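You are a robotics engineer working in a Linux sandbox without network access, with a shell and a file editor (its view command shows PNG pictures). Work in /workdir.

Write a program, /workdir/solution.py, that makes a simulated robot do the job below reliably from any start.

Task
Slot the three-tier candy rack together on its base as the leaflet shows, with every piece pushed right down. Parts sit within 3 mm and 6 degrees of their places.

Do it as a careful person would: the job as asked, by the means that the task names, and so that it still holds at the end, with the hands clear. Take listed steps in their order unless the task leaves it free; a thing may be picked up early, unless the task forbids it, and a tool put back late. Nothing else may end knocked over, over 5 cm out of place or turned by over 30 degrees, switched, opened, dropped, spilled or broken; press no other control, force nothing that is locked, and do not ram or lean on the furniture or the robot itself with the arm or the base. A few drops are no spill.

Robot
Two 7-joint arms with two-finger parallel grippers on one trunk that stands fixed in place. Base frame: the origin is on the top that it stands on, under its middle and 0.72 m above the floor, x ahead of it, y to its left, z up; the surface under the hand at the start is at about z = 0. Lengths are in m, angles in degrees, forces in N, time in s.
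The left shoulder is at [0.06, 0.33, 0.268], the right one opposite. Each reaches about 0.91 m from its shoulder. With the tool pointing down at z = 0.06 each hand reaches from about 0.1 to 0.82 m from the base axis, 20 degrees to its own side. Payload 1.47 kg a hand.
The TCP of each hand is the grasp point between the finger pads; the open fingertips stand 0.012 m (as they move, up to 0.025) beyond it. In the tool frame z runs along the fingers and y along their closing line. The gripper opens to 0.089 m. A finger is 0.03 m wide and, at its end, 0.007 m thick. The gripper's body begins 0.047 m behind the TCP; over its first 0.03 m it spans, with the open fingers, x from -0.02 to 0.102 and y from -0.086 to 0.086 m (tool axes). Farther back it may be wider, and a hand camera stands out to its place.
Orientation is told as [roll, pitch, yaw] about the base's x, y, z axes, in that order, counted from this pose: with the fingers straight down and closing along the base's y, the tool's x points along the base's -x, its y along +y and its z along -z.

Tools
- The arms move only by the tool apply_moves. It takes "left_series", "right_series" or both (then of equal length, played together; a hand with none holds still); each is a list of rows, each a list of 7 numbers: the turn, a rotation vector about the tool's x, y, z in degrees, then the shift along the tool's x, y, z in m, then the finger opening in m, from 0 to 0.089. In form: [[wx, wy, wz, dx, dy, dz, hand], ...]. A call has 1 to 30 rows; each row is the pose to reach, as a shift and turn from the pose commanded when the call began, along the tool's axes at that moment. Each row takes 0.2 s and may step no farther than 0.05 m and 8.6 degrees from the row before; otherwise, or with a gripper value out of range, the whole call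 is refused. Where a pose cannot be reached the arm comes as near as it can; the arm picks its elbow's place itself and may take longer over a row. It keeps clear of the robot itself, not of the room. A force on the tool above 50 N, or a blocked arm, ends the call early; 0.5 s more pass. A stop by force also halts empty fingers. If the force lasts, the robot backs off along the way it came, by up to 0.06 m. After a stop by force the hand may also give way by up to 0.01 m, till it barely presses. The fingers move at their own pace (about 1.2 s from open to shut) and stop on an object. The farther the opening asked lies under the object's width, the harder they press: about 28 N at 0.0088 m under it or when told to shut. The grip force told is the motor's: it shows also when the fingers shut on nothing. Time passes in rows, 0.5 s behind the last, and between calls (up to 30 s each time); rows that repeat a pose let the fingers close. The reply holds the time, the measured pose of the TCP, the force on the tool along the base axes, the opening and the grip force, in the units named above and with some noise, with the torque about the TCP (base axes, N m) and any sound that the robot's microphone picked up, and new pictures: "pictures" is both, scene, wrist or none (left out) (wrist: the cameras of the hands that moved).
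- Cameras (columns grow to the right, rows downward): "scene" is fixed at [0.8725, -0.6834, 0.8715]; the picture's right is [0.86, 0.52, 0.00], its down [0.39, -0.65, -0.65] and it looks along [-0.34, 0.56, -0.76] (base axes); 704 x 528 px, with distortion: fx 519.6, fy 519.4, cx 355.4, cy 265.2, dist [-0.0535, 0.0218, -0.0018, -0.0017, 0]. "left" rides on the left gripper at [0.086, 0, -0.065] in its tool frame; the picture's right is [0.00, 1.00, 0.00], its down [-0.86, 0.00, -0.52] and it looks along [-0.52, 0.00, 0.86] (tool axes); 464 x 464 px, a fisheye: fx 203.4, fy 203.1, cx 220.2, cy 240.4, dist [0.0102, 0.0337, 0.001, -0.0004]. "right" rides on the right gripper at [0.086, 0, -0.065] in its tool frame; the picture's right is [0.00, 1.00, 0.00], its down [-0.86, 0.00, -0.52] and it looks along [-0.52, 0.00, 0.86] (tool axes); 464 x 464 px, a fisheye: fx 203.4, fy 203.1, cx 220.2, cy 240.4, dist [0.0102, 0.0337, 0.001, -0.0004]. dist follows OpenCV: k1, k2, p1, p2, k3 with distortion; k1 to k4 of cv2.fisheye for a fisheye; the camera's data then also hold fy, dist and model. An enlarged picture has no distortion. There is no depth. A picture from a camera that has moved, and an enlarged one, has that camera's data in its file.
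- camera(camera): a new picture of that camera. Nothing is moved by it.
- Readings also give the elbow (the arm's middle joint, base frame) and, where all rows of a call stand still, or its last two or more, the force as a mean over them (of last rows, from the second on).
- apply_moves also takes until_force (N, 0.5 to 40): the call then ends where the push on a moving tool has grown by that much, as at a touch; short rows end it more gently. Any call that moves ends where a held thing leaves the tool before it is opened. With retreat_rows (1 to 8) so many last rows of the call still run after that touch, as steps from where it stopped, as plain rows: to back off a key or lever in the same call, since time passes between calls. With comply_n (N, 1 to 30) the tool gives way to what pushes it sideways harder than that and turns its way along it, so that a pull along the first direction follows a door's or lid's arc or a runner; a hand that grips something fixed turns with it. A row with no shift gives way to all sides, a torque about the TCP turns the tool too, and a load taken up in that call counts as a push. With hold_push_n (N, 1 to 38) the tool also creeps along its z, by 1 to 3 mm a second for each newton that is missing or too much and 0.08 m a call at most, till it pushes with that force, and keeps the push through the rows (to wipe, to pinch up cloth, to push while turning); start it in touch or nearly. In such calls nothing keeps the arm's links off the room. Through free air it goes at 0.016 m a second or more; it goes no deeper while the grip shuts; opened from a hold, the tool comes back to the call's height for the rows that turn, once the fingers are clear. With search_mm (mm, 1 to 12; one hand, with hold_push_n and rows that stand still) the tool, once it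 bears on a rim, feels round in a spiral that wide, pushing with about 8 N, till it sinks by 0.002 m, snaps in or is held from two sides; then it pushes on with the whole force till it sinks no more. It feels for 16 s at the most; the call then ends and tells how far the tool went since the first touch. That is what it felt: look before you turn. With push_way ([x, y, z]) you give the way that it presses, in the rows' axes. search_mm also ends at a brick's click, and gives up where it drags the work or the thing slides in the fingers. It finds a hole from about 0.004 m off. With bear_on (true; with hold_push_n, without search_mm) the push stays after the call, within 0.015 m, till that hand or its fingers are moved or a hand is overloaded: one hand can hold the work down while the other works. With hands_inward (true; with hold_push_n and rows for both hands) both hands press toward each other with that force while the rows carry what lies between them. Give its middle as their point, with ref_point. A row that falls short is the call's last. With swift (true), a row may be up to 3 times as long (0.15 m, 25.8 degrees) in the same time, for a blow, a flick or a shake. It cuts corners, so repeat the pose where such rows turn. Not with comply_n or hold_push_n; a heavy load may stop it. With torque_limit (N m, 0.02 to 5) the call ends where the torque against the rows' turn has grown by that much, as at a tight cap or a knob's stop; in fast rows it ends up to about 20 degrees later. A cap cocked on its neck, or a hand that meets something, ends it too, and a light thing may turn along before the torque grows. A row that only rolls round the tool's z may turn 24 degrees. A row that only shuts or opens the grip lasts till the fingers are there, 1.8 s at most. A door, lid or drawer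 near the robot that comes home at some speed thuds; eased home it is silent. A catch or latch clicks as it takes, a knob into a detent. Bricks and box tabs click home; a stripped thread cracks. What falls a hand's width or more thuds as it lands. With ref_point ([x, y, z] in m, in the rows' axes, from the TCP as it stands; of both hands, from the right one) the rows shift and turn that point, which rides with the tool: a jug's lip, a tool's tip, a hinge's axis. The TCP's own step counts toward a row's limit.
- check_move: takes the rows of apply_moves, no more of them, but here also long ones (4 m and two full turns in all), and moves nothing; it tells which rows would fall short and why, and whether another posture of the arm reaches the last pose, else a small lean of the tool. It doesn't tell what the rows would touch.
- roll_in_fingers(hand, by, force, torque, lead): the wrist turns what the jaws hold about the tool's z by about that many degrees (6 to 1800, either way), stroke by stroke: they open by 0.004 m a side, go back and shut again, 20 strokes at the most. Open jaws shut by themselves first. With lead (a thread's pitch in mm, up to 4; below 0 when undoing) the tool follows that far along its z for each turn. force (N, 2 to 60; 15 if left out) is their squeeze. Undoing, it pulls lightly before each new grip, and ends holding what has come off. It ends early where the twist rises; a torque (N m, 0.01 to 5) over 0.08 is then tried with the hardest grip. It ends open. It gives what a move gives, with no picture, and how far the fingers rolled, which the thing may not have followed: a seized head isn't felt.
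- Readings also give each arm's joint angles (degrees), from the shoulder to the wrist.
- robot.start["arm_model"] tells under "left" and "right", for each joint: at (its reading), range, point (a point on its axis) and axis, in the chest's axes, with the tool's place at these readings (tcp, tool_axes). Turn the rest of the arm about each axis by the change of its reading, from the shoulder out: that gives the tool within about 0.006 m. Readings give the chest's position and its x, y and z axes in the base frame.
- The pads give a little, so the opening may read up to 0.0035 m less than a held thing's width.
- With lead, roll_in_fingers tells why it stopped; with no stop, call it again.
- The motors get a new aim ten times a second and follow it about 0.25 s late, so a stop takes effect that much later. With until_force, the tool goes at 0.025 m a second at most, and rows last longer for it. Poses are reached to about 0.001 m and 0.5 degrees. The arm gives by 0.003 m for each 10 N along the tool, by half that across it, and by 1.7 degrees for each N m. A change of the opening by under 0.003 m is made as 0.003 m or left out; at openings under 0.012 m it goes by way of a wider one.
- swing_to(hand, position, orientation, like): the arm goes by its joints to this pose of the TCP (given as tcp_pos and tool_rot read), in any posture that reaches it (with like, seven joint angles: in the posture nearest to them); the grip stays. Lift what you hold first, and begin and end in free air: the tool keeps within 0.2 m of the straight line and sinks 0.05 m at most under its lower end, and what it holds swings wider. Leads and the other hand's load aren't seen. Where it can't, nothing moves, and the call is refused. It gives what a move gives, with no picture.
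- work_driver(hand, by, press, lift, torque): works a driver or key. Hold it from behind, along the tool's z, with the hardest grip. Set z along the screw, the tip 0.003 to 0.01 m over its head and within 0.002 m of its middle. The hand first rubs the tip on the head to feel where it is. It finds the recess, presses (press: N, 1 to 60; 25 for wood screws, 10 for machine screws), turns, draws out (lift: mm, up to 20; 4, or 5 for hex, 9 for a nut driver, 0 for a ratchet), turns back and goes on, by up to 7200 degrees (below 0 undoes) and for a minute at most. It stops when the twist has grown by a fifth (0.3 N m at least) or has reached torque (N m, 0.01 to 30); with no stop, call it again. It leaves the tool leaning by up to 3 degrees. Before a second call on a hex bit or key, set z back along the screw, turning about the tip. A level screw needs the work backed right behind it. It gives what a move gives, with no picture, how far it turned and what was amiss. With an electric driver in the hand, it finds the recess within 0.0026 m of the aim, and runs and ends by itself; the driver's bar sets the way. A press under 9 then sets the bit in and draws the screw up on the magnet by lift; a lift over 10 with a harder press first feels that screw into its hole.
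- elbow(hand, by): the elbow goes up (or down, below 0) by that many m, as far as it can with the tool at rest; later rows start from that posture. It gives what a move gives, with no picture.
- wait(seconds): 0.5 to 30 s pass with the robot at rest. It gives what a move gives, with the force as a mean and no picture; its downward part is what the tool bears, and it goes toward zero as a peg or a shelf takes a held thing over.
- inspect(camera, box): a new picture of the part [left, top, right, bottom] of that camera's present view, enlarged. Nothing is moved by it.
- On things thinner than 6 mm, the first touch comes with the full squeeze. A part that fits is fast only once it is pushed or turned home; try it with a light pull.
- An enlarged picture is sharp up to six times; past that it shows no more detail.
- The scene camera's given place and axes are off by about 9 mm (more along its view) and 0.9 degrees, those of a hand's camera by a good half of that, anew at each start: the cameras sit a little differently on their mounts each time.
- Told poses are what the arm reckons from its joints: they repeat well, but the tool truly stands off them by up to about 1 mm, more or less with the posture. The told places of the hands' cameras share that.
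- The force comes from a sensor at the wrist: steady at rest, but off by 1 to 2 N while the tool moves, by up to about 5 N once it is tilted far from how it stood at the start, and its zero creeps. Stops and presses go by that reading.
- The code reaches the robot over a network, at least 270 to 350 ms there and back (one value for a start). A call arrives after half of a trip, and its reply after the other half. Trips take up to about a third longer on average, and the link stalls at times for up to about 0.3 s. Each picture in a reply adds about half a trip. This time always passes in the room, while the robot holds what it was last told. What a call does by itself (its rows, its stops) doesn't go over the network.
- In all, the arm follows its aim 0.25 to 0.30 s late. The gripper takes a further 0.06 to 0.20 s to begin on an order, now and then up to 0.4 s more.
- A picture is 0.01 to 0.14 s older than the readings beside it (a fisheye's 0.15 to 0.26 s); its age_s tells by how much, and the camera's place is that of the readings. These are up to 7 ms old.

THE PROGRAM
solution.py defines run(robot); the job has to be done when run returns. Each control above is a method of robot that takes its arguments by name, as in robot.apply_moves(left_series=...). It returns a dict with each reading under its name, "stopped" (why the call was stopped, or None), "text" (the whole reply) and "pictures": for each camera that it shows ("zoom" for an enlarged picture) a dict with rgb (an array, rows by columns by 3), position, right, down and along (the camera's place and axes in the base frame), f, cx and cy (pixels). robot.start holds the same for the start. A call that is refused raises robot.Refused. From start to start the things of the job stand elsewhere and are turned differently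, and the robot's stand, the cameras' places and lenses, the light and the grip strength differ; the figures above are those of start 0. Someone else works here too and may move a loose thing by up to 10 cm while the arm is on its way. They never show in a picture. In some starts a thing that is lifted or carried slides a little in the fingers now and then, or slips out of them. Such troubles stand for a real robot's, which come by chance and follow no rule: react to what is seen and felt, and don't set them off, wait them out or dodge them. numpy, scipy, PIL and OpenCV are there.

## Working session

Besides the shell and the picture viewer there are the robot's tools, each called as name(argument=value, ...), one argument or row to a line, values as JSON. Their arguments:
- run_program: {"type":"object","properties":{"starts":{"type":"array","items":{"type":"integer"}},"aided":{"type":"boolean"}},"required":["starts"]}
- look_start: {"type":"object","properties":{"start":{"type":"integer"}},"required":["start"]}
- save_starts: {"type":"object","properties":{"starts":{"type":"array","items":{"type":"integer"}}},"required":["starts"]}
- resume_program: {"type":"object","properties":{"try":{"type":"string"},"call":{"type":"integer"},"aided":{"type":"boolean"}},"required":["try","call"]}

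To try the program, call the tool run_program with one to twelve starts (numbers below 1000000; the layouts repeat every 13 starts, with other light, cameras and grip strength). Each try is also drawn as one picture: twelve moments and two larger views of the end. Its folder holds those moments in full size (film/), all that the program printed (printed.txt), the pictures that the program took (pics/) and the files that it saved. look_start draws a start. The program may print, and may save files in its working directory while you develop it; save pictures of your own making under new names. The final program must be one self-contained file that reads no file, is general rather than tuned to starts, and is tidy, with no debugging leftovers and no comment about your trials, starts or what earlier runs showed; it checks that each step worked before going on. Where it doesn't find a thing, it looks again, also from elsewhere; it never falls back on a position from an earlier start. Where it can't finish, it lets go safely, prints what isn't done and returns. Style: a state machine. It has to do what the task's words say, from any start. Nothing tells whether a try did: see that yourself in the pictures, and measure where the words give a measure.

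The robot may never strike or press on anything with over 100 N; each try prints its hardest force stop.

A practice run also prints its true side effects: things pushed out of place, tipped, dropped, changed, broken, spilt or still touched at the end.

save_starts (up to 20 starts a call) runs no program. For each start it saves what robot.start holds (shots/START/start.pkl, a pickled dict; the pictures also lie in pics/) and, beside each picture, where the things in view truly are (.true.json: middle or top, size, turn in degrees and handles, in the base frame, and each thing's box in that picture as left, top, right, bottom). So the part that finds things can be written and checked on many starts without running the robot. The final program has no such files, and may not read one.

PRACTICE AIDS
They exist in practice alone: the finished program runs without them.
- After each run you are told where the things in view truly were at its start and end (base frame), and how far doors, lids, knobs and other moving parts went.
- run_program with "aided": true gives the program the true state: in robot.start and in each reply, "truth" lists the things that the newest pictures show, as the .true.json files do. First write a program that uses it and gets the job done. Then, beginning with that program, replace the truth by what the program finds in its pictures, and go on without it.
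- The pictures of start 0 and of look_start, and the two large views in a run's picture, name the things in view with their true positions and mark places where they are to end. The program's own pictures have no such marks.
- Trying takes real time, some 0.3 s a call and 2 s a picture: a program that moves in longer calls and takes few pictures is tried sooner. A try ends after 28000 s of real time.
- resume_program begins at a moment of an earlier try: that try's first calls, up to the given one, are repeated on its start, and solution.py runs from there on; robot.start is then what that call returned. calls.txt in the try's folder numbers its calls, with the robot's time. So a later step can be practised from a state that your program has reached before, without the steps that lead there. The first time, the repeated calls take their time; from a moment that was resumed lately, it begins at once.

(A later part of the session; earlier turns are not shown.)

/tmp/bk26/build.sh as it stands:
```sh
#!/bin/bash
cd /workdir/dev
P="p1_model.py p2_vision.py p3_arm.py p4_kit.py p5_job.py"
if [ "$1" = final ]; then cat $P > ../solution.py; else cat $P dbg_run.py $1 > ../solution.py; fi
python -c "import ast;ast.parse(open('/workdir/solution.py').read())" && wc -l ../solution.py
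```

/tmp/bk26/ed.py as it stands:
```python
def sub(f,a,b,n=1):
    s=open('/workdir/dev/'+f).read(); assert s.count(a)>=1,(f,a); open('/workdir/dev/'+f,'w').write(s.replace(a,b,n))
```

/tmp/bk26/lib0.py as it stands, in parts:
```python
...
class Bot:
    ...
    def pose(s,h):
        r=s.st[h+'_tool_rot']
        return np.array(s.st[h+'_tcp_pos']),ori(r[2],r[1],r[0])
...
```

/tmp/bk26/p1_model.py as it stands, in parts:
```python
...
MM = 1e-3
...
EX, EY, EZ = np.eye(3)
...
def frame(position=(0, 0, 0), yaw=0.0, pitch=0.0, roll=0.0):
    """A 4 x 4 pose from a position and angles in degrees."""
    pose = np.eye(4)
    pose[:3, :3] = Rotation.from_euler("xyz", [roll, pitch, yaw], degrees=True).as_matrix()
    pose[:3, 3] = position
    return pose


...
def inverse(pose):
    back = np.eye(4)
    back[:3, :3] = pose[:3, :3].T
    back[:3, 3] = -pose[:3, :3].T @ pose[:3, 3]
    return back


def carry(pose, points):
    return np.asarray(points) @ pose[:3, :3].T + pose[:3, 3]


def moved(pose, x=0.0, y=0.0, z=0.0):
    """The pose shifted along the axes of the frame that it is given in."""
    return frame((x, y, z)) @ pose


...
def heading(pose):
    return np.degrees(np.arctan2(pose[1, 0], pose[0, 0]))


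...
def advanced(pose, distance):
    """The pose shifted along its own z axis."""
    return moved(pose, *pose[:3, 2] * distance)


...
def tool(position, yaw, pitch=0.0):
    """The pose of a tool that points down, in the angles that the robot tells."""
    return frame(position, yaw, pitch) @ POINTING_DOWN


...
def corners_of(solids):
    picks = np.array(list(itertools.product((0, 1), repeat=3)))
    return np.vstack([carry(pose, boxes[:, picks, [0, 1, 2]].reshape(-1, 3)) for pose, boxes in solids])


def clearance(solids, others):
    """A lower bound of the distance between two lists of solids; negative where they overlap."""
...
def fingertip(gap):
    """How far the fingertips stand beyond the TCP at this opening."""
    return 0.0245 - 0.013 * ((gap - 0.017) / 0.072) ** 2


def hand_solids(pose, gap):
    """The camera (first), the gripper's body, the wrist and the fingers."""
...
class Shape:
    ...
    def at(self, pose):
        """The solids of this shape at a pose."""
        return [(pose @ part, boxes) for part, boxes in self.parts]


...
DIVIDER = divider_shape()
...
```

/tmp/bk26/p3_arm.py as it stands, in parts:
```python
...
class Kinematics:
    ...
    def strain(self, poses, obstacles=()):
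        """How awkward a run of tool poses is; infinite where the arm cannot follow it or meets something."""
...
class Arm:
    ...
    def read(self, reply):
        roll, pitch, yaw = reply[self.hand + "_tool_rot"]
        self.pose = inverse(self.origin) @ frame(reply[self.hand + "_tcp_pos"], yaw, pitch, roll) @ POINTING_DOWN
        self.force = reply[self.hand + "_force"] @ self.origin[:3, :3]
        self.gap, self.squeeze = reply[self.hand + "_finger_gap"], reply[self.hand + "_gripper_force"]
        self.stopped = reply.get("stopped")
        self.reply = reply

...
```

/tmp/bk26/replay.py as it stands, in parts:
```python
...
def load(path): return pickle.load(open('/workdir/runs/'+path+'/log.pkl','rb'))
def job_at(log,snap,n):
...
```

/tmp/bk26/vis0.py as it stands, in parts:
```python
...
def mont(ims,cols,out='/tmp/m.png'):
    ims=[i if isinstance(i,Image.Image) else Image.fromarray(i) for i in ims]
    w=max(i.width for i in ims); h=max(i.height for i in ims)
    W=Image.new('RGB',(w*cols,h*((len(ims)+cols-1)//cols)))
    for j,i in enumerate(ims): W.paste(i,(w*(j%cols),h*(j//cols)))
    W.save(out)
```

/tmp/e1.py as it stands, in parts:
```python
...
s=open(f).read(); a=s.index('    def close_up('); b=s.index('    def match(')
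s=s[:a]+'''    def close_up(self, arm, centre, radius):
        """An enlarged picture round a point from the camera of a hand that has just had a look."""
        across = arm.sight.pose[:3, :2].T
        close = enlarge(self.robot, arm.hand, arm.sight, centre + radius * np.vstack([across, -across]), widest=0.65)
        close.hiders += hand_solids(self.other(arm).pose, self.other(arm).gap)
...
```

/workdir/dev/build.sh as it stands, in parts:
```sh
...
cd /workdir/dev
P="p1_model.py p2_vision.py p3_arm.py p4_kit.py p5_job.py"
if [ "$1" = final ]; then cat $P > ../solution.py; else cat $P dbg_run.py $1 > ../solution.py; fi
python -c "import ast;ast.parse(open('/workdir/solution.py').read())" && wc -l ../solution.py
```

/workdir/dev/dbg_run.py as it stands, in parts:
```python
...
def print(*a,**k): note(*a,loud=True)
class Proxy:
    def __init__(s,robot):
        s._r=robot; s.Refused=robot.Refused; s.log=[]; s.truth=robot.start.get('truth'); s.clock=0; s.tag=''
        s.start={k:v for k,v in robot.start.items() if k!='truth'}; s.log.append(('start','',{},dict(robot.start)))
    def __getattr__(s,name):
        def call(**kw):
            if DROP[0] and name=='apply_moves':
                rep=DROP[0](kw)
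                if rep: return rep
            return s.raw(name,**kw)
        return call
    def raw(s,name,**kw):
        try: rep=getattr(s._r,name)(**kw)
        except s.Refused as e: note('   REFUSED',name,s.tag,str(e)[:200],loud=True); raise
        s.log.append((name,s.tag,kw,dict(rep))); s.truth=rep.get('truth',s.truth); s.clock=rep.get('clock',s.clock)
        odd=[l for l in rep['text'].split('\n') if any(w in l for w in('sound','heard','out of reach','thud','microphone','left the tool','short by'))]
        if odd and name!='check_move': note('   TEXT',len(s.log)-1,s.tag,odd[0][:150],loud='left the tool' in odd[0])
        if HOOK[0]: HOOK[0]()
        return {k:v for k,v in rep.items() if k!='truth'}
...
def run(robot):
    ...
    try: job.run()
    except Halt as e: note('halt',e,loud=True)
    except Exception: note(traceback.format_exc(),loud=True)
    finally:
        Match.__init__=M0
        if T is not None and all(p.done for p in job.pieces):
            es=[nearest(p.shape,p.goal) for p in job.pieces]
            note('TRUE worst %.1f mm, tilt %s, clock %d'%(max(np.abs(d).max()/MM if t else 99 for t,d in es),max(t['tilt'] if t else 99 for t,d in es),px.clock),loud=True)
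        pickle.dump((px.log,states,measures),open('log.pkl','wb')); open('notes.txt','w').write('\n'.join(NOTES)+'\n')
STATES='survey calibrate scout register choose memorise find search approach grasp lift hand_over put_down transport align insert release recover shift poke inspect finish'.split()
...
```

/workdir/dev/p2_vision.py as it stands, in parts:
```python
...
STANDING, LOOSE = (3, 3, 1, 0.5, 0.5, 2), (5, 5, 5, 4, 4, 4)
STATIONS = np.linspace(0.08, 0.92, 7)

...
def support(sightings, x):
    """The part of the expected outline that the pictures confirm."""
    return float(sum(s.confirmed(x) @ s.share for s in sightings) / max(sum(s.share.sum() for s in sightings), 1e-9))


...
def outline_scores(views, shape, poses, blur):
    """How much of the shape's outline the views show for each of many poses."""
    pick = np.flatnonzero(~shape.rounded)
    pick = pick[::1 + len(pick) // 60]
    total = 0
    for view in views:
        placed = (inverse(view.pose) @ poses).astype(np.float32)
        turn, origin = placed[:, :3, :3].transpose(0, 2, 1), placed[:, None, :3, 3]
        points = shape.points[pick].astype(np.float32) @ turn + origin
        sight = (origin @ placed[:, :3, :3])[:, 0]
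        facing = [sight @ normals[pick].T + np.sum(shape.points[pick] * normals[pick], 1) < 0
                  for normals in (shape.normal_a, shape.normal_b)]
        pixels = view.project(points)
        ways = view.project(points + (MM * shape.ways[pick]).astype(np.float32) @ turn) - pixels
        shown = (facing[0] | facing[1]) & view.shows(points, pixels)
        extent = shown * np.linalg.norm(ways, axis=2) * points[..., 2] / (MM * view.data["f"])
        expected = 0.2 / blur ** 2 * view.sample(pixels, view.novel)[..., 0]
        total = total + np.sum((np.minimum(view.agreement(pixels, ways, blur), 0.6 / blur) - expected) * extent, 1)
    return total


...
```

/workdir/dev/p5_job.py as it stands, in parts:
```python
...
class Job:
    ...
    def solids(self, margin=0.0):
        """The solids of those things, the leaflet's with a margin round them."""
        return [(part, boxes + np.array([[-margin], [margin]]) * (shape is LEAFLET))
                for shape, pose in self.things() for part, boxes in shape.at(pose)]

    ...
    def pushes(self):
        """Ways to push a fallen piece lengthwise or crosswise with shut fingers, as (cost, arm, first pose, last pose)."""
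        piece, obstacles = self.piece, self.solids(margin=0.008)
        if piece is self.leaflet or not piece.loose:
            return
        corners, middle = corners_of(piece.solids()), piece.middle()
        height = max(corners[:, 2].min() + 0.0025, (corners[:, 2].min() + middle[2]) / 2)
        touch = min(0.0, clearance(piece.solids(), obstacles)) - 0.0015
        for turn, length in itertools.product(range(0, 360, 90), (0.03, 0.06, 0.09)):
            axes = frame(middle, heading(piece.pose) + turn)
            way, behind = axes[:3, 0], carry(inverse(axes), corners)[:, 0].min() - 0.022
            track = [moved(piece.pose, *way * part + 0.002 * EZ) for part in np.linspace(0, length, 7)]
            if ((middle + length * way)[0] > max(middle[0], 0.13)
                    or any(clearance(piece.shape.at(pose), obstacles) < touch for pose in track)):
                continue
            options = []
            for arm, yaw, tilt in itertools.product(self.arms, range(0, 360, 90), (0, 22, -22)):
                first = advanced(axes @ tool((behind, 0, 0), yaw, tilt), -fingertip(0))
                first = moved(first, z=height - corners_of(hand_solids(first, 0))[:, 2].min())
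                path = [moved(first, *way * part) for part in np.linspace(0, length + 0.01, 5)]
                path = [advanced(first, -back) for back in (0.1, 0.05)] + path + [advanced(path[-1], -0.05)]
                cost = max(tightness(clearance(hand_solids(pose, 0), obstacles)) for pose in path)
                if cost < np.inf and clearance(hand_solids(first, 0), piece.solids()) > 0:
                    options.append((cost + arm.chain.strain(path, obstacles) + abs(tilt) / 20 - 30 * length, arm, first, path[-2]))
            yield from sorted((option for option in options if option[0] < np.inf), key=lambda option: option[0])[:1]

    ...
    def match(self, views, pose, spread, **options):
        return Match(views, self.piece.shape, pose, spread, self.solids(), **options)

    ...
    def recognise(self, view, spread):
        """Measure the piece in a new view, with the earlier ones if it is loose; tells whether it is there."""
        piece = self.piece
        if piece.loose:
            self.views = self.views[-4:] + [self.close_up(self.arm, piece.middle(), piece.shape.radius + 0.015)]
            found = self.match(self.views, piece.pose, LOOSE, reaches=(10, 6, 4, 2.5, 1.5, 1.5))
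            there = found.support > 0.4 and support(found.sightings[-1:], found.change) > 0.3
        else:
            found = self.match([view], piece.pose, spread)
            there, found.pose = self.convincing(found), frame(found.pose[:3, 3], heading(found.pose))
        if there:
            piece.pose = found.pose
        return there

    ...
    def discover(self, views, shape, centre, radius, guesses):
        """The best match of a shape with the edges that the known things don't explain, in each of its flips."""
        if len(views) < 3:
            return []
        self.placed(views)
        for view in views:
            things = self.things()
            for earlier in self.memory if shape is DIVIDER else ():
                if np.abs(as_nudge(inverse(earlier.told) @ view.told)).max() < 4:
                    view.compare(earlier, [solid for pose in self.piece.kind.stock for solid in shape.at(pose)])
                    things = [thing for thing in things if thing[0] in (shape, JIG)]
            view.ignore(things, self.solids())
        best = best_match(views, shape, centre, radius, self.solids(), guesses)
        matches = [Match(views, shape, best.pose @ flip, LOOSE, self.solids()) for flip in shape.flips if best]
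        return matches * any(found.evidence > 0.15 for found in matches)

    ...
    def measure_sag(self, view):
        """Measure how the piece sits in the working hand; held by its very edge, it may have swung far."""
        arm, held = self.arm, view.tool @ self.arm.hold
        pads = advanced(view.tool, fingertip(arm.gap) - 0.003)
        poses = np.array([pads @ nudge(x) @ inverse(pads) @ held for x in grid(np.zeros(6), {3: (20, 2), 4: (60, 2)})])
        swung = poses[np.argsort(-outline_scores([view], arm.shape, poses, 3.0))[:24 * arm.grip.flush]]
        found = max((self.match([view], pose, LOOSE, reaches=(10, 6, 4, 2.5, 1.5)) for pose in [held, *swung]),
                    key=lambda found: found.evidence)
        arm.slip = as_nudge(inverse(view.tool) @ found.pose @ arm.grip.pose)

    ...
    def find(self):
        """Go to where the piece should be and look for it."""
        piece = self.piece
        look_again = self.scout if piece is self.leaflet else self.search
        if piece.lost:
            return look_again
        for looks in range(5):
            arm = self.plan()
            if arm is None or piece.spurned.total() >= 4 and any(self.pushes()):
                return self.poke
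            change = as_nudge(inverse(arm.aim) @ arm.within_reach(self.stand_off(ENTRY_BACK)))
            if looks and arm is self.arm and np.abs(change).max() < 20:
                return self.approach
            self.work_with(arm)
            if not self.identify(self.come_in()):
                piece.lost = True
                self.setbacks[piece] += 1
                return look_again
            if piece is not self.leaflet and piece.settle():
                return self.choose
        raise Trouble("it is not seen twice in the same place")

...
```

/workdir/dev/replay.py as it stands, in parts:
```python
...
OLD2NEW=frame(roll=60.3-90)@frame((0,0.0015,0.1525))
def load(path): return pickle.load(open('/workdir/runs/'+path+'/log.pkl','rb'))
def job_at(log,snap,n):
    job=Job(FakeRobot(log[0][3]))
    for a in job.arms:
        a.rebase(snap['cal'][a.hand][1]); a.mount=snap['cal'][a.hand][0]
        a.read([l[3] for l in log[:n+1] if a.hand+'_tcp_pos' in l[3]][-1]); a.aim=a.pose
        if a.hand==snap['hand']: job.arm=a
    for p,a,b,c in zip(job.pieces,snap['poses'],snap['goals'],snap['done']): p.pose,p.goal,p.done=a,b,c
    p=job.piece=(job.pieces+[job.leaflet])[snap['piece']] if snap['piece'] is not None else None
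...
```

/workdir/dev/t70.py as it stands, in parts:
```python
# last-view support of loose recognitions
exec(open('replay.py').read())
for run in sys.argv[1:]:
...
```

```bash
cd /workdir/runs; for d in 01[3-9]* 02*; do f=$d/notes.txt; [ -f $f ] || f=$d/printed.txt; [ -f $f ] || continue; grep -v "placed\|measure \|   match" $f | awk -v d=$d '/DROP/{drop=1} /slipped out/{ if(!drop) {print d, $0, "| prev:", substr(prev,1,60); want=1} drop=0 } want&&/ search /{print "      ->", substr($0,1,130); want=0} {prev=$0}'; done | cut -c1-170
```

```text
020_start27 left side: it slipped out of the fingers | prev: 41 transport left side 118.2 at [ -86.9 -269.3  164.5   -0.1
      ->    MOVED 43 search left side stepped rack side to [-110.  -231.1   67. ] 98 13 by 73
020_start27 shelf 3: it slipped out of the fingers | prev: 156 lift shelf 3 405.4 at [299.9 -99.2  35.4   0.2   0.2  -0
      ->    MOVED 159 search shelf 3 slotted rack shelf to [ 37.8 301.4   0. ] 90 0 by 3
020_start31 header: it slipped out of the fingers | prev: 190 lift header 485.5 at [-300.9  -66.6   58.1   -0.1    0.1
      ->    MOVED 193 search header rack header to [ -26.6 -296.1   41. ] 90 0 by 4
020_start32 right side: it slipped out of the fingers | prev: 56 lift right side 157.3 at [ -79.1 -199.5   38.2   -0.3    
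      ->    MOVED 58 search right side stepped rack side to [ -78.9 -304.6   54. ] 90 0 by 5
020_start32 lip 2: it slipped out of the fingers | prev: 201 lift lip 2 526.8 at [-302.3  -47.3   -3.8   -0.     0.  
      -> 203 search lip 2 548.2 r [  78.2 -301.6  -16.2] [-0. -0. 90.] loose true-est [-0.8  0.6  1.7] tilt 0 cpu 8.4
020_start48 header: it slipped out of the fingers | prev: 218 lift header 544.3 at [-300.5  -67.    53.6   -0.1    0.1
      -> 221 search header 565.5 r [ -25.4 -298.2  -13.9] [  0.   0. -90.] loose true-est [-1.1  1.  -1.1] tilt 0 cpu 9.3
020_start48 divider 4: it slipped out of the fingers | prev: 325 transport divider 4 788.4 at [-105.   258.   117.     0.
      -> 327 search divider 4 812.6 l [-133.1  345.3   -5.1] [ 0. -2. -0.] loose true-est [4.3 1.4 0.1] tilt 0 cpu 13.4
021_start33 left side: it slipped out of the fingers | prev: 41 transport left side 111.9 at [ -32.9 -100.5  163.4   -0.2
      ->    MOVED 43 search left side stepped rack side to [-16.  -18.2   5. ] 157 90 by 292
021_start73 divider 5: it slipped out of the fingers | prev: 318 transport divider 5 789.3 at [-20.7 130.6 123.7   0.2   
      ->    MOVED 320 search divider 5 lane divider to [  1.7 174.8 -12. ] -9 90 by 137
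022_start44 shelf 2: it slipped out of the fingers | prev: 135 lift shelf 2 336.5 at [ 296.2 -114.    72.7   -0.    -0.
      -> 138 search shelf 2 366.4 l [113.  287.7   3.7] [-0. -0. 88.] loose true-est [-0.3  1.   0.8] tilt 0 cpu 17.3
022_start44 shelf 2: it slipped out of the fingers | prev: 164 lift shelf 2 404.2 at [ 288.7 -113.    69.6    0.1    0.
      -> 167 search shelf 2 436.2 l [111.4 287.1   3.7] [-0.  0. 88.] loose true-est [-0.8  0.8  0.8] tilt 0 cpu 16.4
022_start50 shelf 2: it slipped out of the fingers | prev: 134 lift shelf 2 336.2 at [ 299.  -120.6  -44.2    0.1    0.
      -> 136 search shelf 2 367.4 l [124.4 302.3   5.2] [ 1.  0. 89.] loose true-est [-1.   1.2 -0.7] tilt 0 cpu 17.5
022_start52 right side: it slipped out of the fingers | prev:    TEXT 58 lift right side stopped in row 4 (right hand): th
023_start44 lip 1: it slipped out of the fingers | prev: 235 lift lip 1 639.0 at [ 92.9  14.4  55.7  -0.  -11.6  -0.1
      -> 237 search lip 1 686.1 r [107.7 -91.   24.1] [ 0. 12. 90.] loose true-est [-1.5  0.9  0.2] tilt 11 cpu 19.8
023_start49 lip 3: it slipped out of the fingers | prev: 327 lift lip 3 1003.0 at [-214.9  -42.3   42.7   -0.2  -19.9
      -> 329 search lip 3 1037.2 r [  11.4 -213.2   58.8] [ -0.  20. -90.] loose true-est [-0.3  0.1  0. ] tilt 20 cpu 19.0
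023_start49 lip 3: it slipped out of the fingers | prev: 354 lift lip 3 1075.0 at [213.1  43.1  44.4   0.1  20.1  -0.
      -> 356 search lip 3 1112.7 r [  12.7 -210.2   59.4] [ -0. -20.  89.] loose true-est [ 0.5  0.3 -0.6] tilt 20 cpu 17.7
024_start103 divider 4: it slipped out of the fingers | prev: 
024_start104 shelf 3: it slipped out of the fingers | prev: 
024_start104 divider 4: it slipped out of the fingers | prev: shelf 3: it slipped out of the fingers
024_start105 lip 1: it slipped out of the fingers | prev: 
024_start105 divider 4: it slipped out of the fingers | prev: lip 1: it slipped out of the fingers
024_start106 shelf 1: it slipped out of the fingers | prev: 
025_start106 divider 5: it slipped out of the fingers | prev: 349 transport divider 5 918.6 at [-61.1 359.1 123.8   0.   -
      ->    MOVED 351 search divider 5 lane divider to [-128.4  370.    -2. ] 186 90 by 23
026_start106 shelf 1: it slipped out of the fingers | prev: 94 transport shelf 1 239.3 at [ 83.3  30.5 108.7  -0.1  -0. 
      ->    MOVED 96 search shelf 1 slotted rack shelf to [-13.2 168.4  57. ] 96 35 by 148
026_start110 divider 1: it slipped out of the fingers | prev: 274 transport divider 1 656.6 at [-104.   133.5  160.9    0.
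      ->    MOVED 276 search divider 1 lane divider to [-93.8 161.4   2. ] 180 0 by 59
026_start112 lip 1: it slipped out of the fingers | prev: 192 lift lip 1 486.8 at [-301.5  -36.5   13.3   -0.1    0.2 
      -> 194 search lip 1 514.7 r [ 130.4 -300.1  -14.2] [-0. -0. 90.] loose true-est [-0.7  0.5 -0.3] tilt 0 cpu 24.7
026_start112 lip 2: it slipped out of the fingers | prev: 243 lift lip 2 613.8 at [-299.5  -47.   -12.5   -0.4   -0.  
      -> 245 search lip 2 640.7 r [  77.9 -301.4  -14.1] [ 0. -0. 90.] loose true-est [-0.6  0.4 -0.4] tilt 0 cpu 20.7
027_start121 lip 3: it slipped out of the fingers | prev: 219 lift lip 3 540.6 at [-299.4  -58.8  -29.4   -0.3   -0.  
      -> 221 search lip 3 573.9 r [  25.  -300.5  -16.3] [ -0.   0. -90.] loose true-est [0.9 0.5 1.8] tilt 0 cpu 37.4
027_start122 lip 1: it slipped out of the fingers | prev: 167 lift lip 1 411.5 at [-302.4  -37.1   19.8   -0.3   -0.1 
      -> 169 search lip 1 442.1 r [ 129.9 -299.9  -13.7] [-0. -0. 90.] loose true-est [-0.8  1.  -0.8] tilt 0 cpu 28.7
027_start126 leaflet: it slipped out of the fingers | prev: 603 shift leaflet 1501.0 at [-17.9 -26.5  22.8  -1.1   0.6  
027_start126 leaflet: it slipped out of the fingers | prev: 634 shift leaflet 1584.1 at [  6.2 -65.4   9.   -1.5  -1.9  
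028_start120 divider 1: it slipped out of the fingers | prev: 328 lift divider 1 767.1 at [-190.9  241.4   84.9   -0.1   -
      -> 331 search divider 1 798.8 l [-129.6  205.2   -0.5] [37. -1. -1.] loose true-est [-0.3  0.3 -0.6] tilt 36 cpu 58.3
028_start121 lip 2: it slipped out of the fingers | prev:    TEXT 193 lift lip 2 stopped in row 7 (right hand): the he
028_start126 right side: it slipped out of the fingers | prev: 98 transport right side 289.6 at [ -52.8 -134.1  148.9   -0.
      -> 100 search right side 362.6 r [ -65.4 -268.9   19.8] [ -1. -19. -87.] loose true-est [-0.9  0.5  0.1] tilt 19 cpu 104.8
028_start126 lip 1: it slipped out of the fingers | prev: 236 lift lip 1 655.4 at [-303.2  -36.6   12.6   -0.    -0.2 
      -> 238 search lip 1 687.4 r [ 129.8 -301.1  -14.8] [-0. -0. 90.] loose true-est [-0.1  0.1  0.3] tilt 0 cpu 58.5
028_start126 divider 5: it slipped out of the fingers | prev: 639 hand_over divider 5 1887.2 l [-286.2  -56.2  -24. ] [-89
      -> 642 search divider 5 1923.2 l [-177.   -88.2  -17.1] [ -77.   20. -146.] loose true-est [0.4 0.6 0.2] tilt 78 cpu 51.6
028_start126 divider 5: it slipped out of the fingers | prev: 685 hand_over divider 5 2040.9 r [-175.5  -88.2  -17.3] [ -7
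      -> 688 search divider 5 2083.8 l [-232.7 -113.6  -26.6] [ 90.   0. 143.] loose true-est [0.6 0.5 0.5] tilt 90 cpu 58.5
028_start139 shelf 3: it slipped out of the fingers | prev:    TEXT 168 lift shelf 3 stopped in row 8 (left hand): the h
028_start139 shelf 3: it slipped out of the fingers | prev: shelf 3: it slipped out of the fingers
      ->    TEXT 220 search shelf 3 stopped in row 1 (left hand): the held thing left the tool; the commanded pose is now the measured one
```

```bash
cd /workdir/dev; mkdir -p v28 && cp p*.py dbg_run.py v28/; python - <<'E'
exec(open('ed.py').read())
sub('p5_job.py','''            found = self.match(self.views, piece.pose, LOOSE, reaches=(10, 6, 4, 2.5, 1.5, 1.5))
            there = found.support > 0.4 and support(found.sightings[-1:], found.change) > 0.3
''','''            by_all = self.match(self.views, piece.pose, LOOSE, reaches=WIDE_REACHES)
            found = self.match(self.views[-1:], by_all.pose, (1, 1, 1, 1, 1, 1), reaches=WIDE_REACHES)
            there = by_all.support > 0.3 and found.support > 0.4
''')
sub('p5_job.py','''LOOSE, reaches=(10, 6, 4, 2.5, 1.5)) for pose in [held, *swung])''','''LOOSE, reaches=WIDE_REACHES) for pose in [held, *swung])''')
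sub('p2_vision.py','''STATIONS = ''','''WIDE_REACHES = (10, 6, 4, 2.5, 1.5, 1.5)
STATIONS = ''')
sub('p5_job.py','''                piece.lost = True
                self.setbacks[piece] += 1
                return look_again
''','''                piece.lost = True
                piece.spurned[self.grip] += piece.loose
                self.setbacks[piece] += 1
                return look_again
''')
sub('p5_job.py','''        """Ways to push a fallen piece lengthwise or crosswise with shut fingers, as (cost, arm, first pose, last pose)."""''',
'''        """Ways to push a fallen piece along its own or the jig's axes with shut fingers, as (cost, arm, first pose, last pose)."""''')
sub('p5_job.py','''        for turn, length in itertools.product(range(0, 360, 90), (0.03, 0.06, 0.09)):
            axes = frame(middle, heading(piece.pose) + turn)
''','''        for course, turn, length in itertools.product((heading(piece.pose), 0), range(0, 360, 90), (0.03, 0.06, 0.09)):
            axes = frame(middle, course + turn)
''')
sub('p5_job.py','''options.append((cost + arm.chain.strain(path, obstacles) + abs(tilt) / 20 - 30 * length, arm, first, path[-2]))''',
'''cost += arm.chain.strain(path, obstacles) + abs(tilt) / 20 + (yaw % 180 == 0) - 30 * length
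                    options.append((cost, arm, first, path[-2]))''')
sub('p5_job.py','''        return matches * any(found.evidence > 0.15 for found in matches)''','''        return matches * any(found.evidence > (0.25 if shape is DIVIDER else 0.15) for found in matches)''')
sub('p2_vision.py','''    """How much of the shape's outline the views show for each of many poses."""
''','''    """How much of the shape's outline the views show for each of many poses."""
    if len(poses) > 2000:
        return np.concatenate([outline_scores(views, shape, half, blur) for half in np.array_split(poses, 2)])
''')
# debug log streamed to disk
sub('dbg_run.py',"s.log.append(('start','',{},dict(robot.start)))","s.file=open('log.pkl','wb'); s.keep(('start','',{},dict(robot.start)))")
sub('dbg_run.py',"    def __getattr__(s,name):","    def keep(s,entry): pickle.dump(entry,s.file); s.file.flush(); s.log.append(None)\n    def __getattr__(s,name):")
sub('dbg_run.py',"s.log.append((name,s.tag,kw,dict(rep)));","s.keep((name,s.tag,kw,dict(rep)));")
sub('dbg_run.py',"pickle.dump((px.log,states,measures),open('log.pkl','wb'));","px.keep((states,measures)); px.file.close();")
sub('replay.py',"def load(path): return pickle.load(open('/workdir/runs/'+path+'/log.pkl','rb'))",'''def load(path):
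    f=open('/workdir/runs/'+path+'/log.pkl','rb'); log=[]
    while True:
        try: e=pickle.load(f)
        except EOFError: return log,[],[]
        if len(e)==3: return e
        if len(e)==2: return (log,*e)
        log.append(e)''')
E
grep -n "px.log\[" x*.py dbg_run.py; cat > t71.py <<'E'
exec(open('replay.py').read())
log,states,ms=load(sys.argv[1])
for st in states:
    if st['name']=='poke':
        job=job_at(log,st['before'],st['n0']-1); p=job.piece; print(st['n0'],p.name,p.pose[:3,3]/MM,Rotation.from_matrix(p.pose[:3,:3]).as_euler('xyz',degrees=True))
        t=time.time()
        for c,arm,first,last in job.pushes(): print('  ',round(c,2),arm.hand,first[:3,3]/MM,last[:3,3]/MM,round(heading(first)))
        print(time.time()-t); break
E
python t71.py 028_start128
```

```text
486 divider 4 [ 5.17 22.31 87.46] [-90.27  -0.08 147.56]
0.8784067630767822
```

```bash
cd /workdir/dev; cat >> t71.py <<'E'
piece,obstacles=p,job.solids(margin=0.008)
corners,middle=corners_of(piece.solids()),piece.middle(); print(corners.min(0)/MM,corners.max(0)/MM,clearance(piece.solids(),obstacles)/MM)
print([(q.name,(q.pose[:3,3]/MM).round().tolist()) for q in job.pieces if q.shape is DIVIDER])
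height = max(corners[:, 2].min() + 0.0025, (corners[:, 2].min() + middle[2]) / 2)
for turn in (90,270):
    axes=frame(middle,turn); way,behind=axes[:3,0],carry(inverse(axes),corners)[:,0].min()-0.022
    print(turn,[round(clearance(piece.shape.at(moved(piece.pose,*way*part+0.002*EZ)),obstacles)/MM,1) for part in np.linspace(0,0.06,7)])
    for yaw in (0,90,180,270):
        first = advanced(axes @ tool((behind, 0, 0), yaw, 0), -fingertip(0)); first = moved(first, z=height - corners_of(hand_solids(first, 0))[:, 2].min())
        print('  ',yaw,[round(clearance(hand_solids(moved(first,*way*part),0),obstacles)/MM,1) for part in np.linspace(0,0.06,7)])
n=st['n0']-1
while 'zoom' not in (log[n][3].get('pictures') or {}): n-=1
mont([log[k][3]['pictures']['zoom']['rgb'] for k in range(n-12,n+1) if 'zoom' in (log[k][3].get('pictures') or {})],3)
E
python t71.py 028_start128
```

```text
486 divider 4 [ 5.17 22.31 87.46] [-90.27  -0.08 147.56]
0.8907129764556885
[-27.51 -10.38  84.41] [26.95 36.01 90.4 ] 0.4052793947540252
[('divider 1', [62.0, -33.0, 59.0]), ('divider 2', [62.0, 33.0, 59.0]), ('divider 3', [0.0, -33.0, 84.0]), ('divider 4', [5.0, 22.0, 87.0]), ('divider 5', [-130.0, 392.0, -5.0])]
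90 [0.6, 0.6, 0.6, 0.6, 0.6, 0.6, 0.6]
   0 [-18.0, -8.0, 2.0, 2.9, 2.9, 2.9, 2.9]
   90 [-3.8, -6.0, 2.9, 2.9, 2.9, 2.9, 2.9]
   180 [-18.0, -8.0, 2.0, 2.9, 2.9, 2.9, 2.9]
   270 [-10.7, -10.7, -10.7, -10.7, -10.7, -10.7, -10.7]
270 [0.6, 0.6, 0.0, -8.0, -8.0, -8.1, -8.1]
   0 [2.9, 2.9, 2.9, 2.9, 2.9, 2.9, 2.9]
   90 [-10.7, -10.7, -10.7, -10.7, -10.7, -10.7, -10.7]
   180 [2.9, 2.9, 2.9, 2.9, 2.9, 2.9, 2.9]
   270 [2.9, 2.9, 2.9, 2.9, 2.9, 2.9, 2.9]
```

```bash
cd /workdir/dev; python - <<'E'
exec(open('ed.py').read())
sub('p5_job.py','range(0, 360, 90), (0.03, 0.06, 0.09)):','range(0, 360, 90), (0.015, 0.03, 0.06, 0.09)):')
sub('p5_job.py','carry(inverse(axes), corners)[:, 0].min() - 0.022','carry(inverse(axes), corners)[:, 0].min() - 0.006')
sub('p5_job.py','first = advanced(axes @ tool((behind, 0, 0), yaw, tilt), -fingertip(0))','first = advanced(axes @ tool((behind - (0.008 if yaw % 180 else 0.016), 0, 0), yaw, tilt), -fingertip(0))')
E
sed -i '/^piece,obstacles/,$d' t71.py; python t71.py 028_start128; ./build.sh
```

```text
486 divider 4 [ 5.17 22.31 87.46] [-90.27  -0.08 147.56]
   -0.36 right [  0.34  50.01 110.68] [  0.34  25.01 110.68] 0
2.0479249954223633
2229 ../solution.py
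```

```bash
cd /workdir; cat > /tmp/mon.sh <<'E'
#!/bin/bash
while true; do echo "$(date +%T) $(free -m | awk '/Mem/{print $3}') $(ps -eo rss,comm --sort=-rss | awk 'NR>1&&NR<14{printf "%d ", $1/1024}')"; sleep 30; done
E
chmod +x /tmp/mon.sh; nohup setsid /tmp/mon.sh > /tmp/mon.log 2>&1 &
sleep 1; cat /tmp/mon.log
```

```text
nohup: failed to run command 'setsid': No such file or directory
```

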